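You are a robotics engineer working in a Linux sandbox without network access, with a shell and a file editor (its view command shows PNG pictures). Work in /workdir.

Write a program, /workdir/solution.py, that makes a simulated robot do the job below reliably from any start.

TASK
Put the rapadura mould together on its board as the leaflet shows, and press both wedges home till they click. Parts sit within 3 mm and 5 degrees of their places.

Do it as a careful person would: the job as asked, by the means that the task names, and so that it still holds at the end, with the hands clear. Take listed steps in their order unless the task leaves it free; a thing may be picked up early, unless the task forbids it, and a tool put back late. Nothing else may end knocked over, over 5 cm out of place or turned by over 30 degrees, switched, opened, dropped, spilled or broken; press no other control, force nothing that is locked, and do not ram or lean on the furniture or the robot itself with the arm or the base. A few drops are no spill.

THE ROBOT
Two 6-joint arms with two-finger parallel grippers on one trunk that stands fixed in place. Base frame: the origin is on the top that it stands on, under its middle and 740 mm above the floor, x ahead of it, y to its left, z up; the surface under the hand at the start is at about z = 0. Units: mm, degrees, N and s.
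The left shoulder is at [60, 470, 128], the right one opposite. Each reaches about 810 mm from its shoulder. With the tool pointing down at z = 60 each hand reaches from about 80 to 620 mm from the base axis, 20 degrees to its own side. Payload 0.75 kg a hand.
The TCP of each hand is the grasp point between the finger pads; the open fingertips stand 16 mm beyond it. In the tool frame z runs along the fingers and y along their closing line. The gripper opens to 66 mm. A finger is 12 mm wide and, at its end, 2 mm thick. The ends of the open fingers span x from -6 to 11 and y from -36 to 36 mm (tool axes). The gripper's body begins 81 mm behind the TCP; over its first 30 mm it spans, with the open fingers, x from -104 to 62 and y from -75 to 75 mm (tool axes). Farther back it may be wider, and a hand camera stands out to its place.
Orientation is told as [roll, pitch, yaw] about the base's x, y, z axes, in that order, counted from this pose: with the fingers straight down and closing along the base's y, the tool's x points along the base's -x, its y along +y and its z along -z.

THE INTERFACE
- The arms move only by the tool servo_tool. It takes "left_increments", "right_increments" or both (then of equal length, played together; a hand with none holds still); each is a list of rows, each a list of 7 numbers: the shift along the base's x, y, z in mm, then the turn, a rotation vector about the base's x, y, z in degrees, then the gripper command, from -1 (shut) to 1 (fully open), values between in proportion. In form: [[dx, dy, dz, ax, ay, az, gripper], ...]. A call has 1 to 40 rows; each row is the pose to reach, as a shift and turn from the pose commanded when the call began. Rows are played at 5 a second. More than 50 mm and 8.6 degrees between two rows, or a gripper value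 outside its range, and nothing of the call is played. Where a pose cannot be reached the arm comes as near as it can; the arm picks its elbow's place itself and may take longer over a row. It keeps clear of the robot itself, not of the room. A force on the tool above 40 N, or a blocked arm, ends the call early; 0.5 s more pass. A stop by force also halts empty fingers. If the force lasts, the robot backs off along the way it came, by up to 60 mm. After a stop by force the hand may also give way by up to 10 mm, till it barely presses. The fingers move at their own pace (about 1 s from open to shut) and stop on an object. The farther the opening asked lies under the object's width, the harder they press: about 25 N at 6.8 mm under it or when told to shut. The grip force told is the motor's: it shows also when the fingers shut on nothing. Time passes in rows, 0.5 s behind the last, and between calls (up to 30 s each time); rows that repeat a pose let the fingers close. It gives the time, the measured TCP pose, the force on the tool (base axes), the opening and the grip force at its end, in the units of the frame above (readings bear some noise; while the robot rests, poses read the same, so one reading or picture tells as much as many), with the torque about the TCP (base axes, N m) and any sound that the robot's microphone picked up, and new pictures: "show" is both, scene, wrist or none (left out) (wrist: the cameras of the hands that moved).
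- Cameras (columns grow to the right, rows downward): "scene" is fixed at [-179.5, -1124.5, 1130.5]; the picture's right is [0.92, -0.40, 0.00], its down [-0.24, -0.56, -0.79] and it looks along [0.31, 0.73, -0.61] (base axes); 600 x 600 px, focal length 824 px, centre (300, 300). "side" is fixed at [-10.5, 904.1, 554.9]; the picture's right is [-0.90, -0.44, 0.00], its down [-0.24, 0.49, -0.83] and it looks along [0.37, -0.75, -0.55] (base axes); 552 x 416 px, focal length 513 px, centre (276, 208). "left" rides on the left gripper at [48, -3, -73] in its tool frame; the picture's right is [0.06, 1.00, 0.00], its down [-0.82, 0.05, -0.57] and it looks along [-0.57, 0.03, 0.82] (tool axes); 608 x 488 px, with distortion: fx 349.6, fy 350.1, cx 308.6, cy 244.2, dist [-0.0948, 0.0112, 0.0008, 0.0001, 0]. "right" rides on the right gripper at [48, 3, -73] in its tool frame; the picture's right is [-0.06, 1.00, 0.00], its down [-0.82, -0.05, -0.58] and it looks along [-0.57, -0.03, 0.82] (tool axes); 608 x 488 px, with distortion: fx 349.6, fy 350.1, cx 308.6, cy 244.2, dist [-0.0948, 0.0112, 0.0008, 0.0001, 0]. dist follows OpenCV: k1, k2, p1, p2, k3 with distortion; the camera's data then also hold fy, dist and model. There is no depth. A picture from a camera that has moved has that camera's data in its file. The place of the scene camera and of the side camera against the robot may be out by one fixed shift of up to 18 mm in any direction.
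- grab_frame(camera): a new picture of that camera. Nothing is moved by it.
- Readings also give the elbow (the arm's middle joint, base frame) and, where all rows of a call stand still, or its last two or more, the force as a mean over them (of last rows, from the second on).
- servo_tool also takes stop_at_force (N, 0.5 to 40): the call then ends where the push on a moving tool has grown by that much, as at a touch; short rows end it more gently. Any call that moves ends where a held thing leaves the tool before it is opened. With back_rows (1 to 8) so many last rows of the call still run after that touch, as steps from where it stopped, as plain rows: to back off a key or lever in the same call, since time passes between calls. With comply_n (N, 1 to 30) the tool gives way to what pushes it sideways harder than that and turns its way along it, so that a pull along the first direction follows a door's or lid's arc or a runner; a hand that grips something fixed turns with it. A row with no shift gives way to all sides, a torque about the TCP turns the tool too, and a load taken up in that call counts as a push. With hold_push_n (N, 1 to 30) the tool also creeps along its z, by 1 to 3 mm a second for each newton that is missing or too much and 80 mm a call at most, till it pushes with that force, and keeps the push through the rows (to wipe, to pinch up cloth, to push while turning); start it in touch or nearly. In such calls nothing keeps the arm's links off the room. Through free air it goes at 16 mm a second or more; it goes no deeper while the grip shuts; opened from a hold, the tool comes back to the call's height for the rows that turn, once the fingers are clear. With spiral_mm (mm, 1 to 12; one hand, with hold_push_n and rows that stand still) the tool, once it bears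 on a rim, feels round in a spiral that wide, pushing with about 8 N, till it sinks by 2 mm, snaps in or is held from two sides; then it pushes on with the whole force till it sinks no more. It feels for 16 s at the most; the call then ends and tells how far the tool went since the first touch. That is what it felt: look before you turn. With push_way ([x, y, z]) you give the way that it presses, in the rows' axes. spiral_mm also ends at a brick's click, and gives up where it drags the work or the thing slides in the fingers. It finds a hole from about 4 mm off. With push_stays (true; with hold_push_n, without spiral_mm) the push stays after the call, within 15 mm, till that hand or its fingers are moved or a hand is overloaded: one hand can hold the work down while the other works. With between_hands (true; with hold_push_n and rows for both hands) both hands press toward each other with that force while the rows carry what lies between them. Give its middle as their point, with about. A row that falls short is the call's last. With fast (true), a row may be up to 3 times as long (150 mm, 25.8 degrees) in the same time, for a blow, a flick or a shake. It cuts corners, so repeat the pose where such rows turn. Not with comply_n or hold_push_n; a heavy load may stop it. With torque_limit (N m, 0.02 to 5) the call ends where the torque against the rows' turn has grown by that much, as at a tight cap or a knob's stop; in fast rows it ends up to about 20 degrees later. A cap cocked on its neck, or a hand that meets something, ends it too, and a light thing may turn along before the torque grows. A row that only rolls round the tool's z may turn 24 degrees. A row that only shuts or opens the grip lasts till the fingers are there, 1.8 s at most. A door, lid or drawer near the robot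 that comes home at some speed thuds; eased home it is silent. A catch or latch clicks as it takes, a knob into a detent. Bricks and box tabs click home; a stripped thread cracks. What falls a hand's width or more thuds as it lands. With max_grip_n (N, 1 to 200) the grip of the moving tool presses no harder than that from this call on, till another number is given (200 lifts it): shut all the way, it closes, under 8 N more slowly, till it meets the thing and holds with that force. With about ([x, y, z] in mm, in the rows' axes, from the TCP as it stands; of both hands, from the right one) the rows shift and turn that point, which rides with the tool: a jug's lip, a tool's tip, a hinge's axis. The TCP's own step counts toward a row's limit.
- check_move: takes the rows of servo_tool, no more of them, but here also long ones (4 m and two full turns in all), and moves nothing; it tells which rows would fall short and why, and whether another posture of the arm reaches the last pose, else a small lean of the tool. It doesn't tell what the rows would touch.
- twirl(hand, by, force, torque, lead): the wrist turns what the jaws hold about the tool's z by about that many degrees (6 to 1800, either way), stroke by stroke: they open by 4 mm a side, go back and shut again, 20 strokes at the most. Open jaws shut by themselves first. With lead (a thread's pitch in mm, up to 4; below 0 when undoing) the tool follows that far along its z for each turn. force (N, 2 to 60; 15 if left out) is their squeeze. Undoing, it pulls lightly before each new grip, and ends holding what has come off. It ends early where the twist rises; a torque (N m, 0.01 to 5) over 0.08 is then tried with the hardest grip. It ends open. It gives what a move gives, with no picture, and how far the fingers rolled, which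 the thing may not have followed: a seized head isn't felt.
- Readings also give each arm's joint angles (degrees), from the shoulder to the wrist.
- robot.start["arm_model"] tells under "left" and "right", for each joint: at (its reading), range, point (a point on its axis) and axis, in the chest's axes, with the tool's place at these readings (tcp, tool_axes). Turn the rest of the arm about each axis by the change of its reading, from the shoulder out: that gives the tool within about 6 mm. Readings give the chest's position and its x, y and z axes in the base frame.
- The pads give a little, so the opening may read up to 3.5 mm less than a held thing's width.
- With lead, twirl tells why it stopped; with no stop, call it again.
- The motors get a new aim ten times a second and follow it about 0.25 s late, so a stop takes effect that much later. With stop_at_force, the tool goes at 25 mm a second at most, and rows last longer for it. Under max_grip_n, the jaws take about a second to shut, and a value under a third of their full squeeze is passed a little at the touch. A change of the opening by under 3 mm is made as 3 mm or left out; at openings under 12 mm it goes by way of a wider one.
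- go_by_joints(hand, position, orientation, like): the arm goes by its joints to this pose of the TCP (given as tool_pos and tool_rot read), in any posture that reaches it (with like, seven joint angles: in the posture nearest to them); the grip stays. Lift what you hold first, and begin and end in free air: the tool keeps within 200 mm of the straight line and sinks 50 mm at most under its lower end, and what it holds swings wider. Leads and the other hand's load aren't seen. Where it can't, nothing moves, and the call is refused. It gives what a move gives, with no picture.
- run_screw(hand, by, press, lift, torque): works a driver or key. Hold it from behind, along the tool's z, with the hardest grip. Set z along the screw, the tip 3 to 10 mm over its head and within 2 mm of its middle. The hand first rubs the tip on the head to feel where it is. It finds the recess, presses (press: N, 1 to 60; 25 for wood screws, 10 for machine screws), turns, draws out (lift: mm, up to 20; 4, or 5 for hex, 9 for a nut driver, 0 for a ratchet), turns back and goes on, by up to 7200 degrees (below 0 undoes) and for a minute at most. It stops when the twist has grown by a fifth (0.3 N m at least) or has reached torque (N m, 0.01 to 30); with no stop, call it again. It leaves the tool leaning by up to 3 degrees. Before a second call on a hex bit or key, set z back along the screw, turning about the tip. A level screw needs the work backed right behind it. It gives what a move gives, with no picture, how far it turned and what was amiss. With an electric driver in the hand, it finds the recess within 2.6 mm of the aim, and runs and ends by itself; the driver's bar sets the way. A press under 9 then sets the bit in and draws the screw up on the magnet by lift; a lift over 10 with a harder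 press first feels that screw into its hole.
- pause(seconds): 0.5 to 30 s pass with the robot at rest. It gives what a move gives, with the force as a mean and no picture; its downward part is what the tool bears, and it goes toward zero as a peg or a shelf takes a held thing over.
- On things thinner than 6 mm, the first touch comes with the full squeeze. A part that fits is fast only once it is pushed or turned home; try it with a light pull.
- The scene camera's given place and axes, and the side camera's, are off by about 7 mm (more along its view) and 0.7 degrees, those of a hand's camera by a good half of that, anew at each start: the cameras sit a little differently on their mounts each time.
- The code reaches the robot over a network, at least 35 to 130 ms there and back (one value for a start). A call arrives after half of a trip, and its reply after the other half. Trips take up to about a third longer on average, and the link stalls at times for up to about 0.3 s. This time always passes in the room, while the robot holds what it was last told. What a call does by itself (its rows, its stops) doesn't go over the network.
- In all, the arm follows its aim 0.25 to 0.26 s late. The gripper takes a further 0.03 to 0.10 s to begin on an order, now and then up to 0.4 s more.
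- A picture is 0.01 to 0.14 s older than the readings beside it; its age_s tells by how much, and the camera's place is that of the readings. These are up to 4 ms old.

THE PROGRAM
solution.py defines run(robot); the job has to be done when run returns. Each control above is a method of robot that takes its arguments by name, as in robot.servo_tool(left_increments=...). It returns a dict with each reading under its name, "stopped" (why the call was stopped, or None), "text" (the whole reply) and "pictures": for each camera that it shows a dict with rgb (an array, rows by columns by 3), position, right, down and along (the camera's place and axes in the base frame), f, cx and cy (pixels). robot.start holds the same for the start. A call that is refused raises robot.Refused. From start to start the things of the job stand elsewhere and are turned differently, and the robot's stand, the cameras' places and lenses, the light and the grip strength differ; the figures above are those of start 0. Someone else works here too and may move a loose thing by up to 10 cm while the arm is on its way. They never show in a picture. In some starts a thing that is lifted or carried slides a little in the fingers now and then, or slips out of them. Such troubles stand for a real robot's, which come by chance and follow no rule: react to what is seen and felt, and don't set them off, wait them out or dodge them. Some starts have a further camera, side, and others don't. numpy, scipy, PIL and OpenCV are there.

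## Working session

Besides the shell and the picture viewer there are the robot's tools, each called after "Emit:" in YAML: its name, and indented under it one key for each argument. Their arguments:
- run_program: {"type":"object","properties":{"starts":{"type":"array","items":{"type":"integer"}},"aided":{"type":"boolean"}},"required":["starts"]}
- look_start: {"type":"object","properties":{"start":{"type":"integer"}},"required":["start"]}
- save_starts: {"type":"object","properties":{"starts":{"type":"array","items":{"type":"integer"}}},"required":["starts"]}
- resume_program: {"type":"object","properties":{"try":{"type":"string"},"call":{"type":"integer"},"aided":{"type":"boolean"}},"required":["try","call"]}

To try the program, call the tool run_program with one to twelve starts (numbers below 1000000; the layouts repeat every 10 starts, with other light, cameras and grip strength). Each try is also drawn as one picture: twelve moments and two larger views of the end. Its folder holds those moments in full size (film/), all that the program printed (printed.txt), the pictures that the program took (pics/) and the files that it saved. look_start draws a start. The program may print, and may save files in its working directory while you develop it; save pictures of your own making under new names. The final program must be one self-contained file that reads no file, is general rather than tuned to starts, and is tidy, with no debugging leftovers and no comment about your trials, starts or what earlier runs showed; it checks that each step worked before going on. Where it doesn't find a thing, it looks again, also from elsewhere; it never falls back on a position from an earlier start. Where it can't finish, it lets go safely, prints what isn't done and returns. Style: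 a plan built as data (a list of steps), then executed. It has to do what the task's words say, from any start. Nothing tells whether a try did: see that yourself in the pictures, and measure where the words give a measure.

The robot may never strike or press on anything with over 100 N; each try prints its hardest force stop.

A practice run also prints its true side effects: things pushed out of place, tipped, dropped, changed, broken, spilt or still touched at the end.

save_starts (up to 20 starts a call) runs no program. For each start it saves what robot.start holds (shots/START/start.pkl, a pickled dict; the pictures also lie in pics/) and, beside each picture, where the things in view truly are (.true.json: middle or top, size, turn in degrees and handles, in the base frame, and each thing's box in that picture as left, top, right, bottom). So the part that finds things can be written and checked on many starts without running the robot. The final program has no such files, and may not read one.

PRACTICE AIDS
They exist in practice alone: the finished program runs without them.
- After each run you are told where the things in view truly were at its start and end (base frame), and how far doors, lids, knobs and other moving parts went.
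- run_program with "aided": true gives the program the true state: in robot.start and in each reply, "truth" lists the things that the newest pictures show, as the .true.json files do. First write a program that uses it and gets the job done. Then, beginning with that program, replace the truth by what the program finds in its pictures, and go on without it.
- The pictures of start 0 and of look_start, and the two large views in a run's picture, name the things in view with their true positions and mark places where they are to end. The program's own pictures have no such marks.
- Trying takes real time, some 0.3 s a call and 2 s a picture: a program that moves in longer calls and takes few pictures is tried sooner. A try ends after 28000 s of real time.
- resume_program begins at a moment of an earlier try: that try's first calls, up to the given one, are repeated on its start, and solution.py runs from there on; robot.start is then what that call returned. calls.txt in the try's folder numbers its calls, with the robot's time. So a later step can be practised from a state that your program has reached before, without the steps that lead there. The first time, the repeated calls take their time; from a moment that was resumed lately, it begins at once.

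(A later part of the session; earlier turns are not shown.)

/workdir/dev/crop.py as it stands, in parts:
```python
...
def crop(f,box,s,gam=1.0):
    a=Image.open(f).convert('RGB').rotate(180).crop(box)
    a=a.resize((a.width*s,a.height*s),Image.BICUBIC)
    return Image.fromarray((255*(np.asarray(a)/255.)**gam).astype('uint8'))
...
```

```bash
cd /workdir; ./build.sh final; python3 dev/unused.py; awk 'length>120{print FILENAME": "FNR}' solution.py; wc solution.py; grep -n "print(" solution.py; sed -n 1,95p solution.py; cat src/p2_vision.py src/p4_estimate.py
```

```text
once: []
attrs never read set()
methods never used {'__init__'}
 1959 11093 94956 solution.py
1948:            print(f"{step.name}: {trouble}")
1952:        print("The mould is together, and both wedges have clicked.")
1958:            print(f"letting go: {trouble}")
1959:    print("Not done:", "; ".join(step.name for step in steps_left()))
"""Puts the rapadura mould together: long slats, cross slats, then the two wedges.

Everything is found with the hand cameras, by fitting the parts' edges to the
pictures. The same fits keep an estimate of how far each arm truly lies from its
readings. Poses are 4x4 matrices in the base frame; units are mm and degrees.
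"""
from collections import Counter
from contextlib import suppress
from dataclasses import dataclass
from functools import cached_property, lru_cache
from itertools import pairwise, product

import cv2
import numpy as np
from numpy.linalg import inv, norm
from scipy.spatial.distance import cdist
from scipy.spatial.transform import Rotation


class Trouble(Exception):
    """A step did not work."""


# ---------------------------------------------------------------- geometry

def turn(vector):
    return cv2.Rodrigues(np.radians(np.array(vector, float)))[0]


def turn_of(rotation):
    return np.degrees(cv2.Rodrigues(rotation[:3, :3])[0].ravel())


def squared_up(rotation):
    left, _, right = np.linalg.svd(rotation)
    return left @ right


def pose(position=(0, 0, 0), rotation=np.eye(3)):
    matrix = np.eye(4)
    matrix[:3, :3], matrix[:3, 3] = rotation, position
    return matrix


def placed(x=0, y=0, z=0, yaw=0, pitch=0, roll=0):
    return pose((x, y, z), turn((0, 0, yaw)) @ turn((0, pitch, 0)) @ turn((roll, 0, 0)))


def nudge(six):
    return pose(six[:3], turn(six[3:]))


def nudge_of(matrix):
    return np.r_[matrix[:3, 3], turn_of(matrix)]


def shifted(matrix, x=0, y=0, z=0):
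    return pose((x, y, z)) @ matrix


def apply(matrix, points):
    return np.asarray(points) @ matrix[:3, :3].T + matrix[:3, 3]


def yaw_of(matrix):
    return np.degrees(np.arctan2(matrix[1, 0], matrix[0, 0]))


def wrapped(angle, period=360):
    return (angle + period / 2) % period - period / 2


def difference(goal, start):
    """Shift and turn, in base axes, that lead from one pose to another."""
    return np.r_[goal[:3, 3] - start[:3, 3], turn_of(goal[:3, :3] @ start[:3, :3].T)]


def between(start, goal, shift, angle):
    """Poses along the straight way to the goal, at most `shift` and `angle` apart."""
    way = difference(goal, start)
    count = int(np.ceil(max(norm(way[:3]) / shift, norm(way[3:]) / angle, 1e-6)))
    return [pose(start[:3, 3] + way[:3] * share, turn(way[3:] * share) @ start[:3, :3])
            for share in np.arange(1, count + 1) / count]


DOWN = pose(rotation=np.diag([-1.0, 1.0, -1.0]))


def hand(*place, **named):
    """The pose of a tool that points down, turned as `placed` does."""
    return placed(*place, **named) @ DOWN


# ---------------------------------------------------------------- shapes

# ---------------------------------------------------------------- pictures

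def camera_pose(picture):
    axes = np.transpose([picture[key] for key in ("right", "down", "along")])
    return pose(picture["position"], squared_up(axes))


class View:
    """One picture of a hand camera. Points and poses are in the camera's axes."""

    def __init__(self, picture):
        self.camera = camera_pose(picture)
        self.rgb = cv2.GaussianBlur(picture["rgb"].astype(np.float32), (0, 0), 0.7)
        self.size = np.array(self.rgb.shape[1::-1])
        self.focal = np.array([picture["f"], picture.get("fy", picture["f"])])
        self.centre = np.array([picture["cx"], picture["cy"]]) - 0.5
        self.distortion = picture.get("dist", np.zeros(5))
        self.clear = np.pad(np.ones(self.size[::-1] - 8, np.uint8), 4)

    def project(self, points):
        x, y = (np.clip(points[..., k] / np.maximum(points[..., 2], 1e-3), -1.6, 1.6) for k in (0, 1))
        k1, k2, p1, p2, k3 = self.distortion
        r = x * x + y * y
        gain = 1 + r * (k1 + r * (k2 + r * k3))
        bent = (x * gain + 2 * p1 * x * y + p2 * (r + 2 * x * x), y * gain + 2 * p2 * x * y + p1 * (r + 2 * y * y))
        return np.stack(bent, -1) * self.focal + self.centre

    def cover(self, outline, margin):
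        """Leaves out of sight what lies within the outline, or `margin` pixels from it."""
        dense = np.concatenate(np.linspace(outline, np.roll(outline, -1, 0), 12, axis=1))
        pixels = [self.project(dense).round().astype(np.int32)]
        cv2.fillPoly(self.clear, pixels, 0)
        cv2.polylines(self.clear, pixels, True, 0, 2 * margin)

    def sees(self, points):
        column, row = np.moveaxis(np.clip(self.project(points).round().astype(int), 0, self.size - 1), -1, 0)
        return (self.clear[row, column] > 0) & (points[..., 2] > 15)

    @staticmethod
    def sample(image, pixels):
        return cv2.remap(image, pixels.astype(np.float32), None, cv2.INTER_LINEAR, borderMode=cv2.BORDER_REPLICATE)

    @cached_property
    def colours(self):
        """For each part colour, how much every pixel looks like it (-1 to 1), judged against the table."""
        tone = np.log(cv2.GaussianBlur(self.rgb, (0, 0), 0.8) + 8)
        hues = tone[..., :2] - tone[..., 1:]
        bright = hues[(self.clear > 0) & (tone[..., 1] > np.log(80))]
        table = np.array([0.1, 0.18])
        for radius in (0.13, 0.1, 0.07):
            near = bright[norm(bright - table, axis=1) < radius]
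            table = np.median(near, axis=0) if len(near) > 3000 else table
        red, yellow = np.moveaxis(hues - table, -1, 0)
        like_table = (norm(hues - table, axis=2) < 0.07) & (self.clear > 0) & (tone[..., 1] > np.log(60))
        light = tone[..., 1] - (np.median(tone[..., 1][like_table]) if like_table.any() else np.log(150))
        stands_out = tone[..., 1] - np.log(cv2.medianBlur(self.rgb[..., 1].astype(np.uint8), 101) + 8.0)
        brown = np.minimum((red - 0.14) / 0.05, (0.52 - red + yellow) / 0.1)
        likeness = {"brown": brown,
                    "light brown": np.minimum(brown, (light + yellow + 0.3) / 0.15),
                    "yellow": np.minimum((stands_out - 0.16) / 0.06, (yellow - red - 0.025) / 0.02),
                    "light yellow": np.minimum((light + 2 * (yellow - red) - 0.25) / 0.1, (yellow + 0.04) / 0.03),
                    "red": (red - yellow - 0.48) / 0.1}
        return {name: np.clip(values, -1, 1).astype(np.float32) for name, values in likeness.items()}

    def shows(self, shape, place):
        """Whether the shape's colour is to be seen anywhere well inside its outline."""
        points = apply(place, 0.4 * shape.middle + 0.6 * shape.corners)
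        return np.any(self.sees(points) & (self.sample(self.colours[shape.colour], self.project(points)[None]) > 0))

    def edge_points(self, shape, place, blockers):
        """Points on the shape's visible edges, closer together on short ones, and the edges' directions."""
        starts, spans = shape.edges[:, 0], shape.edges[:, 1] - shape.edges[:, 0]
        counts = np.ceil(norm(spans, axis=1)).astype(int)
        edge = np.repeat(np.arange(len(counts)), counts)
        index = np.concatenate([np.arange(count) + 0.5 for count in counts])
        steps = spans[edge] / counts[edge, None]
        points = starts[edge] + steps * index[:, None]
        pitch = norm(self.project(apply(place, points + steps)) - self.project(apply(place, points)), axis=1)
        off_corners = np.minimum(index, counts[edge] - index) * pitch > 3
        chosen = np.flatnonzero(self.sees(apply(place, points)) & off_corners)
        gap = np.clip(counts[edge] * pitch / 10, shape.finest_gap, 7)
        chosen = chosen[np.diff(np.floor(np.cumsum((pitch / gap)[chosen])), prepend=-1) > 0]
        for prism in shape.prisms:
            chosen = chosen[~prism.hides(points[chosen], inv(place)[:3, 3])]
        for prism in blockers:
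            chosen = chosen[~prism.hides(apply(place, points[chosen]), np.zeros(3))]
        return points[chosen], steps[chosen]

    def steps_across(self, pixels, normals, reach):
        """Offsets and clearness (0 to 1) of the colour steps along each normal."""
        offsets = np.arange(-reach - 2, reach + 2.1, 0.5)
        lines = pixels[:, None] + offsets[:, None] * normals[:, None]
        tangents = normals[:, None, ::-1] * (-1, 1)
        profile = np.mean([self.sample(self.rgb, lines + side * tangents) for side in (-3, -1.5, 0, 1.5, 3)], 0)
        slope = norm(profile[:, 3:] - profile[:, :-3], axis=2) / 1.5
        contrast = (slope / (norm(profile[:, 3:] + profile[:, :-3], axis=2) / 2 + 30))[:, 1:-1]
        before, peak, after = slope[:, :-2], slope[:, 1:-1], slope[:, 2:]
        found = offsets[1:-4] + 0.75 + 0.25 * (before - after) / np.minimum(before - 2 * peak + after, -1e-9)
        clearness = np.where((peak > before) & (peak >= after), contrast ** 2 / (contrast ** 2 + 0.035 ** 2), 0)
        best = np.argsort(-clearness, axis=1)[:, :3 + reach // 4]
        return np.take_along_axis(found, best, 1), np.take_along_axis(clearness, best, 1)


@dataclass
class Fit:
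    """A shape laid over a picture: the nudge to the guess, and how well how many edge points are met."""
    change: np.ndarray
    spread: np.ndarray
    prior: np.ndarray
    score: float = 0.0
    count: int = 0

    @property
    def support(self):
        return self.count * (self.score - 0.4)

    @property
    def merit(self):
        """Like the support, but the number of points counts less."""
        return np.sqrt(self.count) * (self.score - 0.4)


SCATTER = np.vstack([np.zeros(6), np.random.default_rng(0).normal(size=(47, 6))])
# Rounds of a fit: number of starts, their scatter, and the first and last tolerance in pixels.
FIT_ROUNDS = ((48, 1.0, 7, 2), (24, 0.6, 5, 1.5), (1, 0, 2, 1.2), (1, 0, 1.5, 0.9))


def edge_model(view, shape, guess, change, blockers):
    """The pixels of the shape's edge points, their normals, and how far a further change moves them along these."""
    points, directions = view.edge_points(shape, guess @ nudge(change), blockers)

    def pixels_at(six, where=points):
        return view.project(apply(guess @ nudge(six), where))

    pixels = pixels_at(change)
    normals = (pixels_at(change, points + 0.1 * directions) - pixels)[:, ::-1] * (-1, 1)
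    normals /= norm(normals, axis=1, keepdims=True) + 1e-12
    slopes = [((pixels_at(change + 0.01 * unit) - pixels) * normals).sum(1) / 0.01 for unit in np.eye(6)]
    return view, pixels, normals, np.transpose(slopes)


def fit_shape(shape, spread, *sights):
    """Fits the shape's edges to one or more pictures.

    A sight is a view, the guessed pose in its axes and the prisms that may block it.
    `spread` is the covariance of a nudge to the guess.
    """
    firmness, root = inv(spread), np.linalg.cholesky(spread)
    change = np.zeros(6)
    for starts, scatter, coarse, fine in FIT_ROUNDS:
        models = [edge_model(view, shape, guess, change, blockers) for view, guess, blockers in sights]
        slopes = np.vstack([model[3] for model in models])
        if len(slopes) < 8:
            return Fit(np.zeros(6), spread, spread)
        reach = int(min(2.5 * coarse + 2 * scatter * np.percentile(norm(slopes @ root, axis=1), 90), 60))
        offsets, clearness = np.hstack([view.steps_across(pixels, normals, reach)
                                        for view, pixels, normals, _ in models if len(pixels)])
        trials = scatter * SCATTER[:starts] @ root.T
        for tolerance in np.geomspace(coarse, fine, 8):
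            misses = offsets - (trials @ slopes.T)[:, :, None]
            weights = clearness * np.exp(-0.5 * (misses / tolerance) ** 2)
            aims = offsets[np.arange(len(slopes)), weights.argmax(2)]
            weights = weights.max(2)
            weighted = weights[:, None] * slopes.T / (2 * tolerance) ** 2
            information = weighted @ slopes + firmness
            trials = np.linalg.solve(information, weighted @ aims[..., None] - (firmness @ change)[:, None])[..., 0]
        changes = change + trials
        best = np.argmax(weights.sum(1) / 4 - (changes @ firmness * changes).sum(1) / 2)
        change = changes[best]
    return Fit(change, inv(information[best]), spread, weights[best].mean(), len(slopes))


def leeway(sigmas, pivot=(0, 0, 0)):
    """The covariance of a nudge whose turns go about the pivot."""
    lever = np.eye(6)
    lever[:3, 3:] = np.radians(np.cross(pivot, np.eye(3)).T)
    return lever @ np.diag(np.square(sigmas)) @ lever.T


def colour_matches(view, camera, colour, footprint, heights, region, yaws, most):
    """Places (x, y, yaw) in the region where a body of that colour and footprint may stand."""
    pitch = np.clip(min(footprint) / 8, 2.5, 5)
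    x, y = np.meshgrid(np.arange(*region[:2], pitch), np.arange(*region[2:], pitch))
    layers = [apply(inv(camera), np.dstack([x, y, np.full_like(x, z)])) for z in heights]
    filled = np.min([view.sample(view.colours[colour], view.project(layer)) * view.sees(layer) for layer in layers], 0)

    def outside(dx, dy, yaw, size):
        along, across = turn((0, 0, -yaw))[:2, :2] @ np.stack([dx.ravel(), dy.ravel()])
        return np.maximum(np.abs(along) - size[0] / 2, np.abs(across) - size[1] / 2).reshape(dx.shape)

    half = int((norm(footprint) / 2 + 10) / pitch)
    span = np.arange(-half, half + 1) * pitch
    scores = []
    for yaw in yaws:
        distance = outside(*np.meshgrid(span, span), yaw, footprint)
        body, halo = (distance < 0) & (distance > -40), (distance > 1) & (distance < 4 * pitch)
        kernel = (body / body.sum() - 0.5 * halo / halo.sum()).astype(np.float32)
        scores.append(cv2.filter2D(filled, -1, kernel, borderType=cv2.BORDER_CONSTANT))
    score, best_yaw = np.max(scores, 0), np.asarray(yaws)[np.argmax(scores, 0)]
    matches = []
    while len(matches) < most and score.max() > 0.55:
        at = np.unravel_index(score.argmax(), score.shape)
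        matches.append((x[at], y[at], best_yaw[at]))
        score[outside(x - x[at], y - y[at], best_yaw[at], np.multiply(footprint, (1.6, 1))) < 10] = 0
    return matches


# ---------------------------------------------------------------- calibration

class Estimate:
    """A Kalman filter on each arm's joint offsets and camera mount, and on the board's place."""
    FIRST = {"left": 0, "right": 12}

    def __init__(self):
        arm = [1, 1.2, 1.2, 2.5, 2.5, 2.5, 3, 3, 5, 0.4, 0.4, 0.4]
        self.state = np.zeros(27)
        self.spread = np.diag(np.square(arm + arm + [15, 15, 3]))

    def joint_offsets(self, arm):
        return self.state[self.FIRST[arm.side]:][:6]

    def tool(self, arm):
        return arm.chain.forward(arm.joints + self.joint_offsets(arm))[0]

    def mount(self, arm):
        return arm.mount @ nudge(self.state[self.FIRST[arm.side]:][6:12])

    def camera(self, arm):
        return self.tool(arm) @ self.mount(arm)

    @property
    def board(self):
        x, y, yaw = self.state[24:]
        return placed(x, y, 0, yaw)

    def suppose_mount(self, arm, shift):
        self.state[self.FIRST[arm.side]:][6:9] = shift

    def suppose_board(self, place):
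        self.state[24:] = *place[:2, 3], yaw_of(place)

    def age(self, arm, travel):
        """The offsets change a little with every move."""
        joints = self.FIRST[arm.side] + np.arange(6)
        self.spread[joints, joints] += np.array([0.3, 1, 1, 1, 2, 1]) * (0.001 + 0.002 * travel + 0.0005 * travel.max())

    def fit(self, view, shape, place_now, freedom, blockers=(), learn_above=1.0):
        """Fits a shape whose pose in the camera's axes is expected at place_now().

        `freedom` is the covariance of how far the shape may lie from there for reasons of its own.
        A fit that scores above `learn_above` also corrects the estimate.
        """
        state, guess, slopes = self.state, place_now(), []
        for unit in np.eye(len(state)):
            self.state = state + 0.02 * unit
            slopes.append(nudge_of(inv(guess) @ place_now()) / 0.02)
        self.state = state
        link = self.spread @ np.array(slopes)
        fit = fit_shape(shape, np.transpose(slopes) @ link + freedom, (view, guess, blockers))
        if fit.score > learn_above and fit.count > 40:
            gain = link @ inv(fit.prior)
            self.state = state + gain @ fit.change
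            self.spread = self.spread - gain @ (fit.prior - fit.spread) @ gain.T
        return fit
```

```bash
cd /workdir; cp solution.py final_032.py; md5sum solution.py
```

```text
e96160df4e6bf820eb574fdb1caaa1d3  solution.py
```

Emit:
run_program:
  starts: [110,111,112,113,114,115,116,117,118,119]
  aided: false

```text
start 110: the program ran to its end; ended at 601 s after 389 calls; force stops 0; side effects: none; picture: runs/032_start110/film.png
truly, at the start (base frame, mm): long slat middle [391.0, 372.0, 21.0], turned -13.0 degrees; long slat middle [352.0, 455.0, 21.0], turned -6.0 degrees; long slat middle [444.0, 538.0, 21.0], turned 13.0 degrees; cross slat middle [191.0, -52.0, 18.0], turned -72.0 degrees; cross slat middle [281.0, -154.0, 18.0], turned -94.0 degrees; cross slat middle [357.0, -166.0, 18.0], turned -92.0 degrees; cross slat middle [409.0, -197.0, 18.0], turned -102.0 degrees; wedge middle [493.0, -91.0, 37.0], turned -86.0 degrees; wedge middle [497.0, -145.0, 37.0], turned -86.0 degrees; wedge holder middle [495.0, -112.0, 11.0], turned -86.0 degrees; leaflet middle [687.0, 148.0, 133.0], turned -86.0 degrees
truly, at the end (base frame, mm): long slat middle [436.0, 150.0, 46.0], turned -90.0 degrees; long slat middle [370.0, 150.0, 46.0], turned -90.0 degrees; long slat middle [304.0, 150.0, 46.0], turned -90.0 degrees; cross slat middle [370.0, 45.0, 48.0], turned 0.0 degrees; cross slat middle [371.0, 186.0, 48.0], turned 180.0 degrees; cross slat middle [370.0, 115.0, 48.0], turned 0.0 degrees; cross slat middle [370.0, 255.0, 48.0], turned 180.0 degrees; wedge middle [337.0, 27.0, 61.0], turned -90.0 degrees; wedge middle [403.0, 27.0, 61.0], turned -91.0 degrees; wedge holder middle [495.0, -112.0, 11.0],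 turned -86.0 degrees
lay cross slat 4 into its notches: the cross slat has slipped out of the fingers
The mould is together, and both wedges have clicked.

start 111: the program ran to its end; ended at 571 s after 398 calls; force stops 0; side effects: none; picture: runs/032_start111/film.png
truly, at the start (base frame, mm): long slat middle [348.0, 397.0, 21.0], turned 1.0 degrees; long slat middle [351.0, 469.0, 21.0], turned 1.0 degrees; long slat middle [453.0, 532.0, 21.0], turned -6.0 degrees; cross slat middle [172.0, -160.0, 18.0], turned -122.0 degrees; cross slat middle [311.0, -138.0, 18.0], turned -108.0 degrees; cross slat middle [403.0, -197.0, 18.0], turned -91.0 degrees; cross slat middle [434.0, -160.0, 18.0], turned -90.0 degrees; wedge middle [502.0, -146.0, 37.0], turned -61.0 degrees; wedge middle [528.0, -194.0, 37.0], turned -61.0 degrees; wedge holder middle [512.0, -165.0, 11.0], turned -61.0 degrees; leaflet middle [665.0, 135.0, 133.0], turned -87.0 degrees
truly, at the end (base frame, mm): long slat middle [370.0, 150.0, 46.0], turned 90.0 degrees; long slat middle [304.0, 151.0, 46.0], turned -90.0 degrees; long slat middle [436.0, 150.0, 46.0], turned -90.0 degrees; cross slat middle [369.0, 185.0, 48.0], turned 179.0 degrees; cross slat middle [369.0, 115.0, 48.0], turned 180.0 degrees; cross slat middle [369.0, 45.0, 48.0], turned -1.0 degrees; cross slat middle [370.0, 255.0, 48.0], turned 0.0 degrees; wedge middle [403.0, 27.0, 61.0], turned -90.0 degrees; wedge middle [337.0, 27.0, 61.0], turned -90.0 degrees; wedge holder middle [512.0, -165.0, 11.0], turned -61.0 degrees
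The mould is together, and both wedges have clicked.

start 112: the program ran to its end; ended at 692 s after 446 calls; force stops 0; side effects: none; picture: runs/032_start112/film.png
truly, at the start (base frame, mm): long slat middle [341.0, 362.0, 21.0], turned 3.0 degrees; long slat middle [455.0, 434.0, 21.0], turned -13.0 degrees; long slat middle [402.0, 539.0, 21.0], turned -9.0 degrees; cross slat middle [165.0, -191.0, 18.0], turned -91.0 degrees; cross slat middle [253.0, -165.0, 18.0], turned -103.0 degrees; cross slat middle [316.0, -138.0, 18.0], turned -87.0 degrees; cross slat middle [429.0, -132.0, 18.0], turned -81.0 degrees; wedge middle [507.0, -131.0, 37.0], turned -94.0 degrees; wedge middle [503.0, -185.0, 37.0], turned -94.0 degrees; wedge holder middle [505.0, -153.0, 11.0], turned -94.0 degrees; leaflet middle [620.0, 141.0, 133.0], turned -93.0 degrees
truly, at the end (base frame, mm): long slat middle [254.0, 151.0, 46.0], turned 90.0 degrees; long slat middle [386.0, 151.0, 46.0], turned -90.0 degrees; long slat middle [320.0, 151.0, 46.0], turned -90.0 degrees; cross slat middle [320.0, 255.0, 48.0], turned -180.0 degrees; cross slat middle [320.0, 116.0, 48.0], turned -180.0 degrees; cross slat middle [320.0, 185.0, 48.0], turned 0.0 degrees; cross slat middle [321.0, 46.0, 48.0], turned 0.0 degrees; wedge middle [353.0, 27.0, 61.0], turned -90.0 degrees; wedge middle [287.0, 27.0, 61.0], turned -90.0 degrees; wedge holder middle [505.0, -153.0, 11.0], turned -94.0 degrees; rapadura block middle [658.0, -385.0, 51.0], turned -82.0 degrees
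lay cross slat 2 into its notches: the cross slat has slipped out of the fingers
The mould is together, and both wedges have clicked.

start 113: the program ran to its end; ended at 556 s after 385 calls; force stops 0; side effects: none; picture: runs/032_start113/film.png
truly, at the start (base frame, mm): long slat middle [328.0, 348.0, 21.0], turned -1.0 degrees; long slat middle [459.0, 423.0, 21.0], turned 8.0 degrees; long slat middle [437.0, 539.0, 21.0], turned 10.0 degrees; cross slat middle [211.0, -189.0, 18.0], turned -114.0 degrees; cross slat middle [337.0, -159.0, 18.0], turned -80.0 degrees; cross slat middle [409.0, -191.0, 18.0], turned -91.0 degrees; cross slat middle [461.0, -138.0, 18.0], turned -87.0 degrees; wedge middle [520.0, -37.0, 37.0], turned -99.0 degrees; wedge middle [512.0, -90.0, 37.0], turned -99.0 degrees; wedge holder middle [517.0, -58.0, 11.0], turned -99.0 degrees; leaflet middle [694.0, 76.0, 133.0], turned -95.0 degrees
truly, at the end (base frame, mm): long slat middle [304.0, 151.0, 46.0], turned 90.0 degrees; long slat middle [436.0, 150.0, 46.0], turned -90.0 degrees; long slat middle [370.0, 150.0, 46.0], turned -90.0 degrees; cross slat middle [369.0, 116.0, 48.0], turned -180.0 degrees; cross slat middle [369.0, 185.0, 48.0], turned 0.0 degrees; cross slat middle [370.0, 256.0, 48.0], turned 180.0 degrees; cross slat middle [370.0, 45.0, 48.0], turned 0.0 degrees; wedge middle [403.0, 27.0, 61.0], turned -90.0 degrees; wedge middle [337.0, 27.0, 61.0], turned -90.0 degrees
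The mould is together, and both wedges have clicked.

start 114: the program ran to its end; ended at 755 s after 506 calls; force stops 0; side effects: none; picture: runs/032_start114/film.png
truly, at the start (base frame, mm): long slat middle [328.0, 357.0, 21.0], turned 5.0 degrees; long slat middle [376.0, 453.0, 21.0], turned 2.0 degrees; long slat middle [341.0, 543.0, 21.0], turned 11.0 degrees; cross slat middle [98.0, -71.0, 18.0], turned -92.0 degrees; cross slat middle [168.0, -96.0, 18.0], turned -71.0 degrees; cross slat middle [272.0, -154.0, 18.0], turned -85.0 degrees; cross slat middle [392.0, -194.0, 18.0], turned -72.0 degrees; wedge middle [471.0, -8.0, 37.0], turned -108.0 degrees; wedge middle [454.0, -59.0, 37.0], turned -108.0 degrees; wedge holder middle [465.0, -28.0, 11.0], turned -108.0 degrees; leaflet middle [638.0, 197.0, 133.0], turned -93.0 degrees
truly, at the end (base frame, mm): long slat middle [386.0, 151.0, 46.0], turned 90.0 degrees; long slat middle [320.0, 151.0, 46.0], turned -90.0 degrees; long slat middle [254.0, 151.0, 46.0], turned -90.0 degrees; cross slat middle [319.0, 256.0, 48.0], turned 0.0 degrees; cross slat middle [321.0, 46.0, 48.0], turned 0.0 degrees; cross slat middle [319.0, 185.0, 48.0], turned 180.0 degrees; cross slat middle [320.0, 116.0, 48.0], turned 0.0 degrees; wedge middle [353.0, 27.0, 61.0], turned -90.0 degrees; wedge middle [287.0, 27.0, 61.0], turned -90.0 degrees; rapadura block middle [658.0, -385.0, 51.0], turned -82.0 degrees
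stand long slat 1 in its groove: the long slat does not go into its seat
The mould is together, and both wedges have clicked.

start 115: the program ran to its end; ended at 556 s after 356 calls; force stops 0; side effects: none; picture: runs/032_start115/film.png
truly, at the start (base frame, mm): long slat middle [322.0, 376.0, 21.0], turned -14.0 degrees; long slat middle [395.0, 465.0, 21.0], turned -1.0 degrees; long slat middle [393.0, 523.0, 21.0], turned -2.0 degrees; cross slat middle [113.0, -142.0, 18.0], turned -90.0 degrees; cross slat middle [191.0, -143.0, 18.0], turned -83.0 degrees; cross slat middle [242.0, -133.0, 18.0], turned -88.0 degrees; cross slat middle [294.0, -141.0, 18.0], turned -80.0 degrees; wedge middle [463.0, -91.0, 37.0], turned -92.0 degrees; wedge middle [461.0, -145.0, 37.0], turned -92.0 degrees; wedge holder middle [462.0, -113.0, 11.0], turned -92.0 degrees; leaflet middle [657.0, 151.0, 133.0], turned -92.0 degrees
truly, at the end (base frame, mm): long slat middle [385.0, 151.0, 46.0], turned -90.0 degrees; long slat middle [253.0, 151.0, 46.0], turned -90.0 degrees; long slat middle [319.0, 151.0, 46.0], turned -90.0 degrees; cross slat middle [319.0, 256.0, 48.0], turned 0.0 degrees; cross slat middle [320.0, 46.0, 48.0], turned 0.0 degrees; cross slat middle [320.0, 186.0, 48.0], turned 180.0 degrees; cross slat middle [319.0, 116.0, 48.0], turned 180.0 degrees; wedge middle [287.0, 27.0, 61.0], turned -90.0 degrees; wedge middle [353.0, 27.0, 61.0], turned -90.0 degrees; wedge holder middle [463.0, -112.0, 11.0], turned -92.0 degrees; rapadura block middle [658.0, -385.0, 51.0], turned -82.0 degrees
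The mould is together, and both wedges have clicked.

start 116: the program ran to its end; ended at 472 s after 309 calls; force stops 0; side effects: none; picture: runs/032_start116/film.png
truly, at the start (base frame, mm): long slat middle [354.0, 375.0, 21.0], turned 3.0 degrees; long slat middle [374.0, 442.0, 21.0], turned -1.0 degrees; long slat middle [358.0, 521.0, 21.0], turned -13.0 degrees; cross slat middle [131.0, -106.0, 18.0], turned -128.0 degrees; cross slat middle [225.0, -160.0, 18.0], turned -95.0 degrees; cross slat middle [440.0, -170.0, 18.0], turned -85.0 degrees; cross slat middle [281.0, -155.0, 18.0], turned -87.0 degrees; wedge middle [555.0, -104.0, 37.0], turned -126.0 degrees; wedge middle [524.0, -148.0, 37.0], turned -126.0 degrees; wedge holder middle [543.0, -122.0, 11.0], turned -126.0 degrees; leaflet middle [637.0, 172.0, 133.0], turned -94.0 degrees
truly, at the end (base frame, mm): long slat middle [320.0, 151.0, 46.0], turned 90.0 degrees; long slat middle [254.0, 151.0, 46.0], turned -90.0 degrees; long slat middle [386.0, 151.0, 46.0], turned -90.0 degrees; cross slat middle [320.0, 46.0, 48.0], turned 0.0 degrees; cross slat middle [319.0, 186.0, 48.0], turned -180.0 degrees; cross slat middle [319.0, 255.0, 48.0], turned 0.0 degrees; cross slat middle [320.0, 116.0, 48.0], turned -180.0 degrees; wedge middle [353.0, 27.0, 61.0], turned -90.0 degrees; wedge middle [287.0, 27.0, 61.0], turned -90.0 degrees; rapadura block middle [658.0, -385.0, 51.0], turned -82.0 degrees
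The mould is together, and both wedges have clicked.

start 117: the program ran to its end; ended at 458 s after 303 calls; force stops 0; side effects: none; picture: runs/032_start117/film.png
truly, at the start (base frame, mm): long slat middle [331.0, 375.0, 21.0], turned 0.0 degrees; long slat middle [310.0, 434.0, 21.0], turned -3.0 degrees; long slat middle [357.0, 512.0, 21.0], turned 11.0 degrees; cross slat middle [170.0, -33.0, 18.0], turned -81.0 degrees; cross slat middle [258.0, -138.0, 18.0], turned -81.0 degrees; cross slat middle [333.0, -135.0, 18.0], turned -91.0 degrees; cross slat middle [400.0, -141.0, 18.0], turned -78.0 degrees; wedge middle [488.0, -53.0, 37.0], turned -109.0 degrees; wedge middle [471.0, -104.0, 37.0], turned -109.0 degrees; leaflet middle [618.0, 242.0, 133.0], turned -94.0 degrees; rapadura block middle [658.0, -385.0, 51.0], turned -82.0 degrees; rapadura block middle [655.0, -420.0, 17.0], turned -93.0 degrees; rapadura block middle [660.0, -350.0, 17.0], turned -86.0 degrees; wedge holder middle [481.0, -73.0, 11.0], turned -109.0 degrees
truly, at the end (base frame, mm): long slat middle [319.0, 151.0, 46.0], turned -90.0 degrees; long slat middle [385.0, 151.0, 46.0], turned -90.0 degrees; long slat middle [253.0, 151.0, 46.0], turned -90.0 degrees; cross slat middle [320.0, 256.0, 48.0], turned 0.0 degrees; cross slat middle [320.0, 186.0, 48.0], turned 180.0 degrees; cross slat middle [319.0, 116.0, 48.0], turned 180.0 degrees; cross slat middle [320.0, 46.0, 48.0], turned 0.0 degrees; wedge middle [353.0, 27.0, 61.0], turned -90.0 degrees; wedge middle [287.0, 27.0, 61.0], turned -90.0 degrees; leaflet middle [618.0, 242.0, 133.0], turned -94.0 degrees; rapadura block middle [658.0, -385.0, 51.0], turned -82.0 degrees
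The mould is together, and both wedges have clicked.

start 118: the program ran to its end; ended at 529 s after 350 calls; force stops 0; side effects: none; picture: runs/032_start118/film.png
truly, at the start (base frame, mm): long slat middle [311.0, 364.0, 21.0], turned 6.0 degrees; long slat middle [341.0, 437.0, 21.0], turned 0.0 degrees; long slat middle [337.0, 478.0, 21.0], turned 3.0 degrees; cross slat middle [113.0, -137.0, 18.0], turned -103.0 degrees; cross slat middle [181.0, -157.0, 18.0], turned -100.0 degrees; cross slat middle [268.0, -139.0, 18.0], turned -70.0 degrees; cross slat middle [395.0, -161.0, 18.0], turned -60.0 degrees; wedge middle [524.0, -97.0, 37.0], turned -91.0 degrees; wedge middle [523.0, -151.0, 37.0], turned -91.0 degrees; wedge holder middle [523.0, -118.0, 11.0], turned -91.0 degrees; leaflet middle [622.0, 192.0, 133.0], turned -91.0 degrees
truly, at the end (base frame, mm): long slat middle [386.0, 151.0, 46.0], turned 90.0 degrees; long slat middle [254.0, 151.0, 46.0], turned -90.0 degrees; long slat middle [320.0, 151.0, 46.0], turned -90.0 degrees; cross slat middle [321.0, 255.0, 48.0], turned -180.0 degrees; cross slat middle [321.0, 116.0, 48.0], turned -180.0 degrees; cross slat middle [320.0, 186.0, 48.0], turned 0.0 degrees; cross slat middle [320.0, 46.0, 48.0], turned 0.0 degrees; wedge middle [353.0, 27.0, 61.0], turned -91.0 degrees; wedge middle [287.0, 27.0, 61.0], turned -90.0 degrees; rapadura block middle [658.0, -385.0, 51.0], turned -82.0 degrees; wedge holder middle [523.0, -119.0, 11.0], turned -91.0 degrees
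stand long slat 2 in its groove: the long slat has slipped out of the fingers
The mould is together, and both wedges have clicked.

start 119: the program ran to its end; ended at 767 s after 505 calls; force stops 0; side effects: none; picture: runs/032_start119/film.png
truly, at the start (base frame, mm): long slat middle [345.0, 361.0, 21.0], turned -4.0 degrees; long slat middle [309.0, 433.0, 21.0], turned -11.0 degrees; long slat middle [400.0, 531.0, 21.0], turned -3.0 degrees; cross slat middle [127.0, -67.0, 18.0], turned -72.0 degrees; cross slat middle [253.0, -155.0, 18.0], turned -88.0 degrees; cross slat middle [212.0, -152.0, 18.0], turned -88.0 degrees; cross slat middle [468.0, -107.0, 18.0], turned -110.0 degrees; wedge middle [550.0, -64.0, 37.0], turned -83.0 degrees; wedge middle [557.0, -117.0, 37.0], turned -83.0 degrees; leaflet middle [626.0, 218.0, 133.0], turned -85.0 degrees; rapadura block middle [658.0, -385.0, 51.0], turned -82.0 degrees; rapadura block middle [655.0, -420.0, 17.0], turned -93.0 degrees; rapadura block middle [660.0, -350.0, 17.0], turned -86.0 degrees
truly, at the end (base frame, mm): long slat middle [320.0, 151.0, 46.0], turned -90.0 degrees; long slat middle [386.0, 151.0, 46.0], turned -90.0 degrees; long slat middle [254.0, 151.0, 46.0], turned -90.0 degrees; cross slat middle [320.0, 256.0, 48.0], turned 0.0 degrees; cross slat middle [320.0, 186.0, 48.0], turned 180.0 degrees; cross slat middle [320.0, 116.0, 48.0], turned 0.0 degrees; cross slat middle [320.0, 45.0, 48.0], turned -180.0 degrees; wedge middle [353.0, 27.0, 61.0], turned -90.0 degrees; wedge middle [287.0, 27.0, 61.0], turned -90.0 degrees; rapadura block middle [658.0, -385.0, 51.0], turned -82.0 degrees; leaflet middle [626.0, 218.0, 133.0], turned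 -85.0 degrees; rapadura block middle [655.0, -420.0, 17.0], turned -93.0 degrees
lay cross slat 4 into its notches: the cross slat has slipped out of the fingers
The mould is together, and both wedges have clicked.
```

View /workdir/runs/032_start114/film.png

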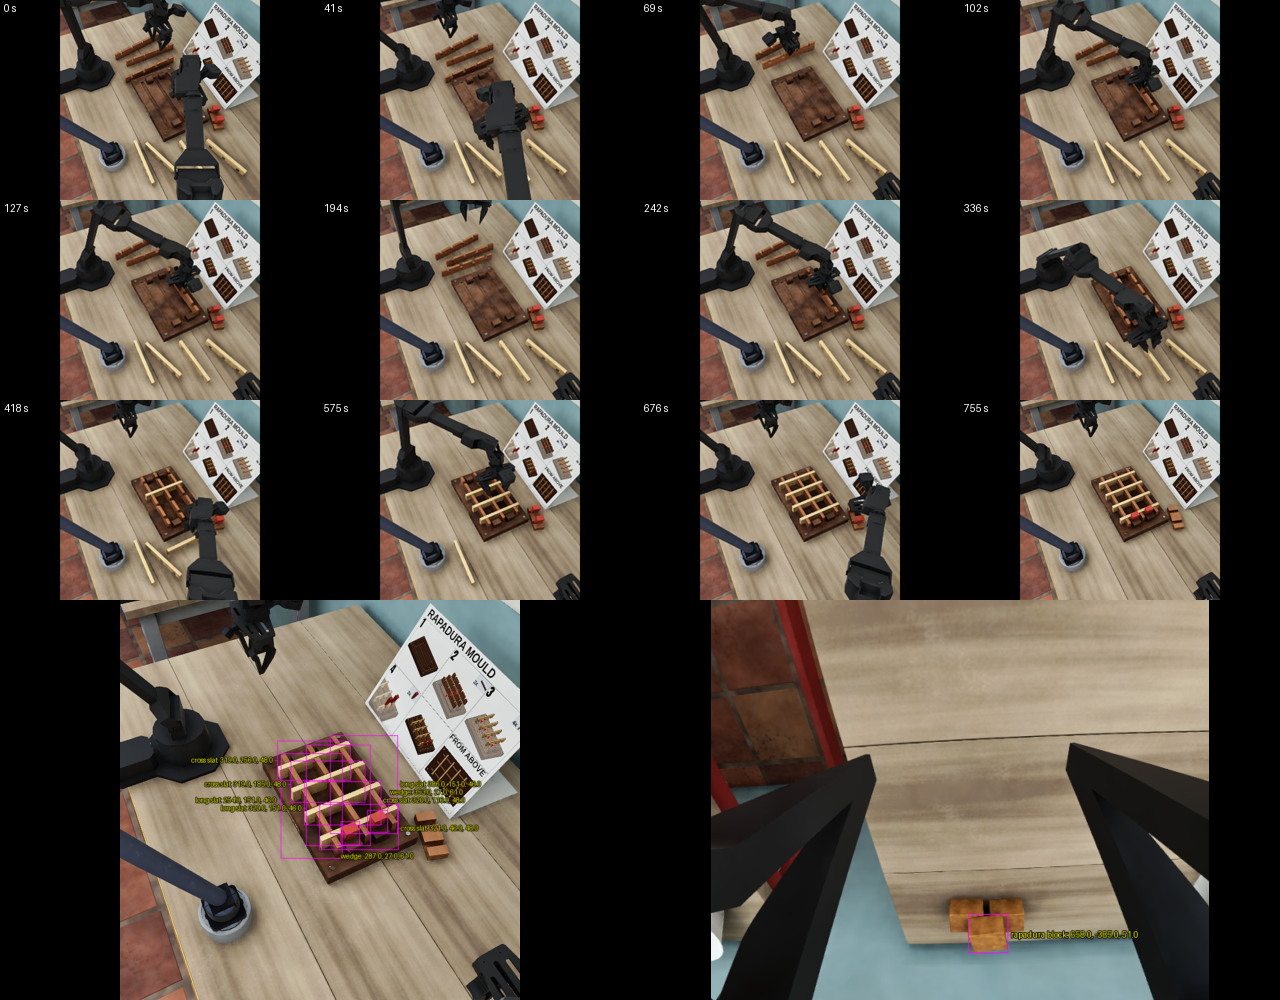

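```bash
cd /workdir; ls runs/032_start114 | head; head -5 runs/032_start114/calls.txt | cut -c1-250; for d in runs/032_start*; do echo $d $(grep -ci "snap\|click" $d/calls.txt) $(grep -ci "thud" $d/calls.txt); done
```

```text
calls.txt
film
film.png
pics
printed.txt
solution.py
1 3.6 s servo_tool
2 7.0 s servo_tool
3 7.0 s grab_frame
4 9.0 s servo_tool
5 9.1 s grab_frame
runs/032_start110 0 0
runs/032_start111 0 0
runs/032_start112 0 0
runs/032_start113 0 0
runs/032_start114 0 0
runs/032_start115 0 0
runs/032_start116 0 0
runs/032_start117 0 0
runs/032_start118 0 0
runs/032_start119 0 0
```

```bash
cd /workdir; ls runs/032_start110/film; python3 - <<'EOF'
from PIL import Image
import glob
M=Image.new('RGB',(5*330,2*330))
for i in range(10):
    fs=sorted(glob.glob(f'runs/032_start{110+i}/film/*.png')+glob.glob(f'runs/032_start{110+i}/film/*.jpg'))
    im=Image.open(f'runs/032_start{110+i}/film.png').crop((120,600,520,1000)).resize((330,330))
    M.paste(im,(i%5*330,i//5*330))
M.save('v/ends032.png')
EOF
```

```text
00_0s.png
01_25s.png
02_60s.png
03_82s.png
04_107s.png
05_139s.png
06_189s.png
07_236s.png
08_295s.png
09_368s.png
10_491s.png
11_601s.png
```

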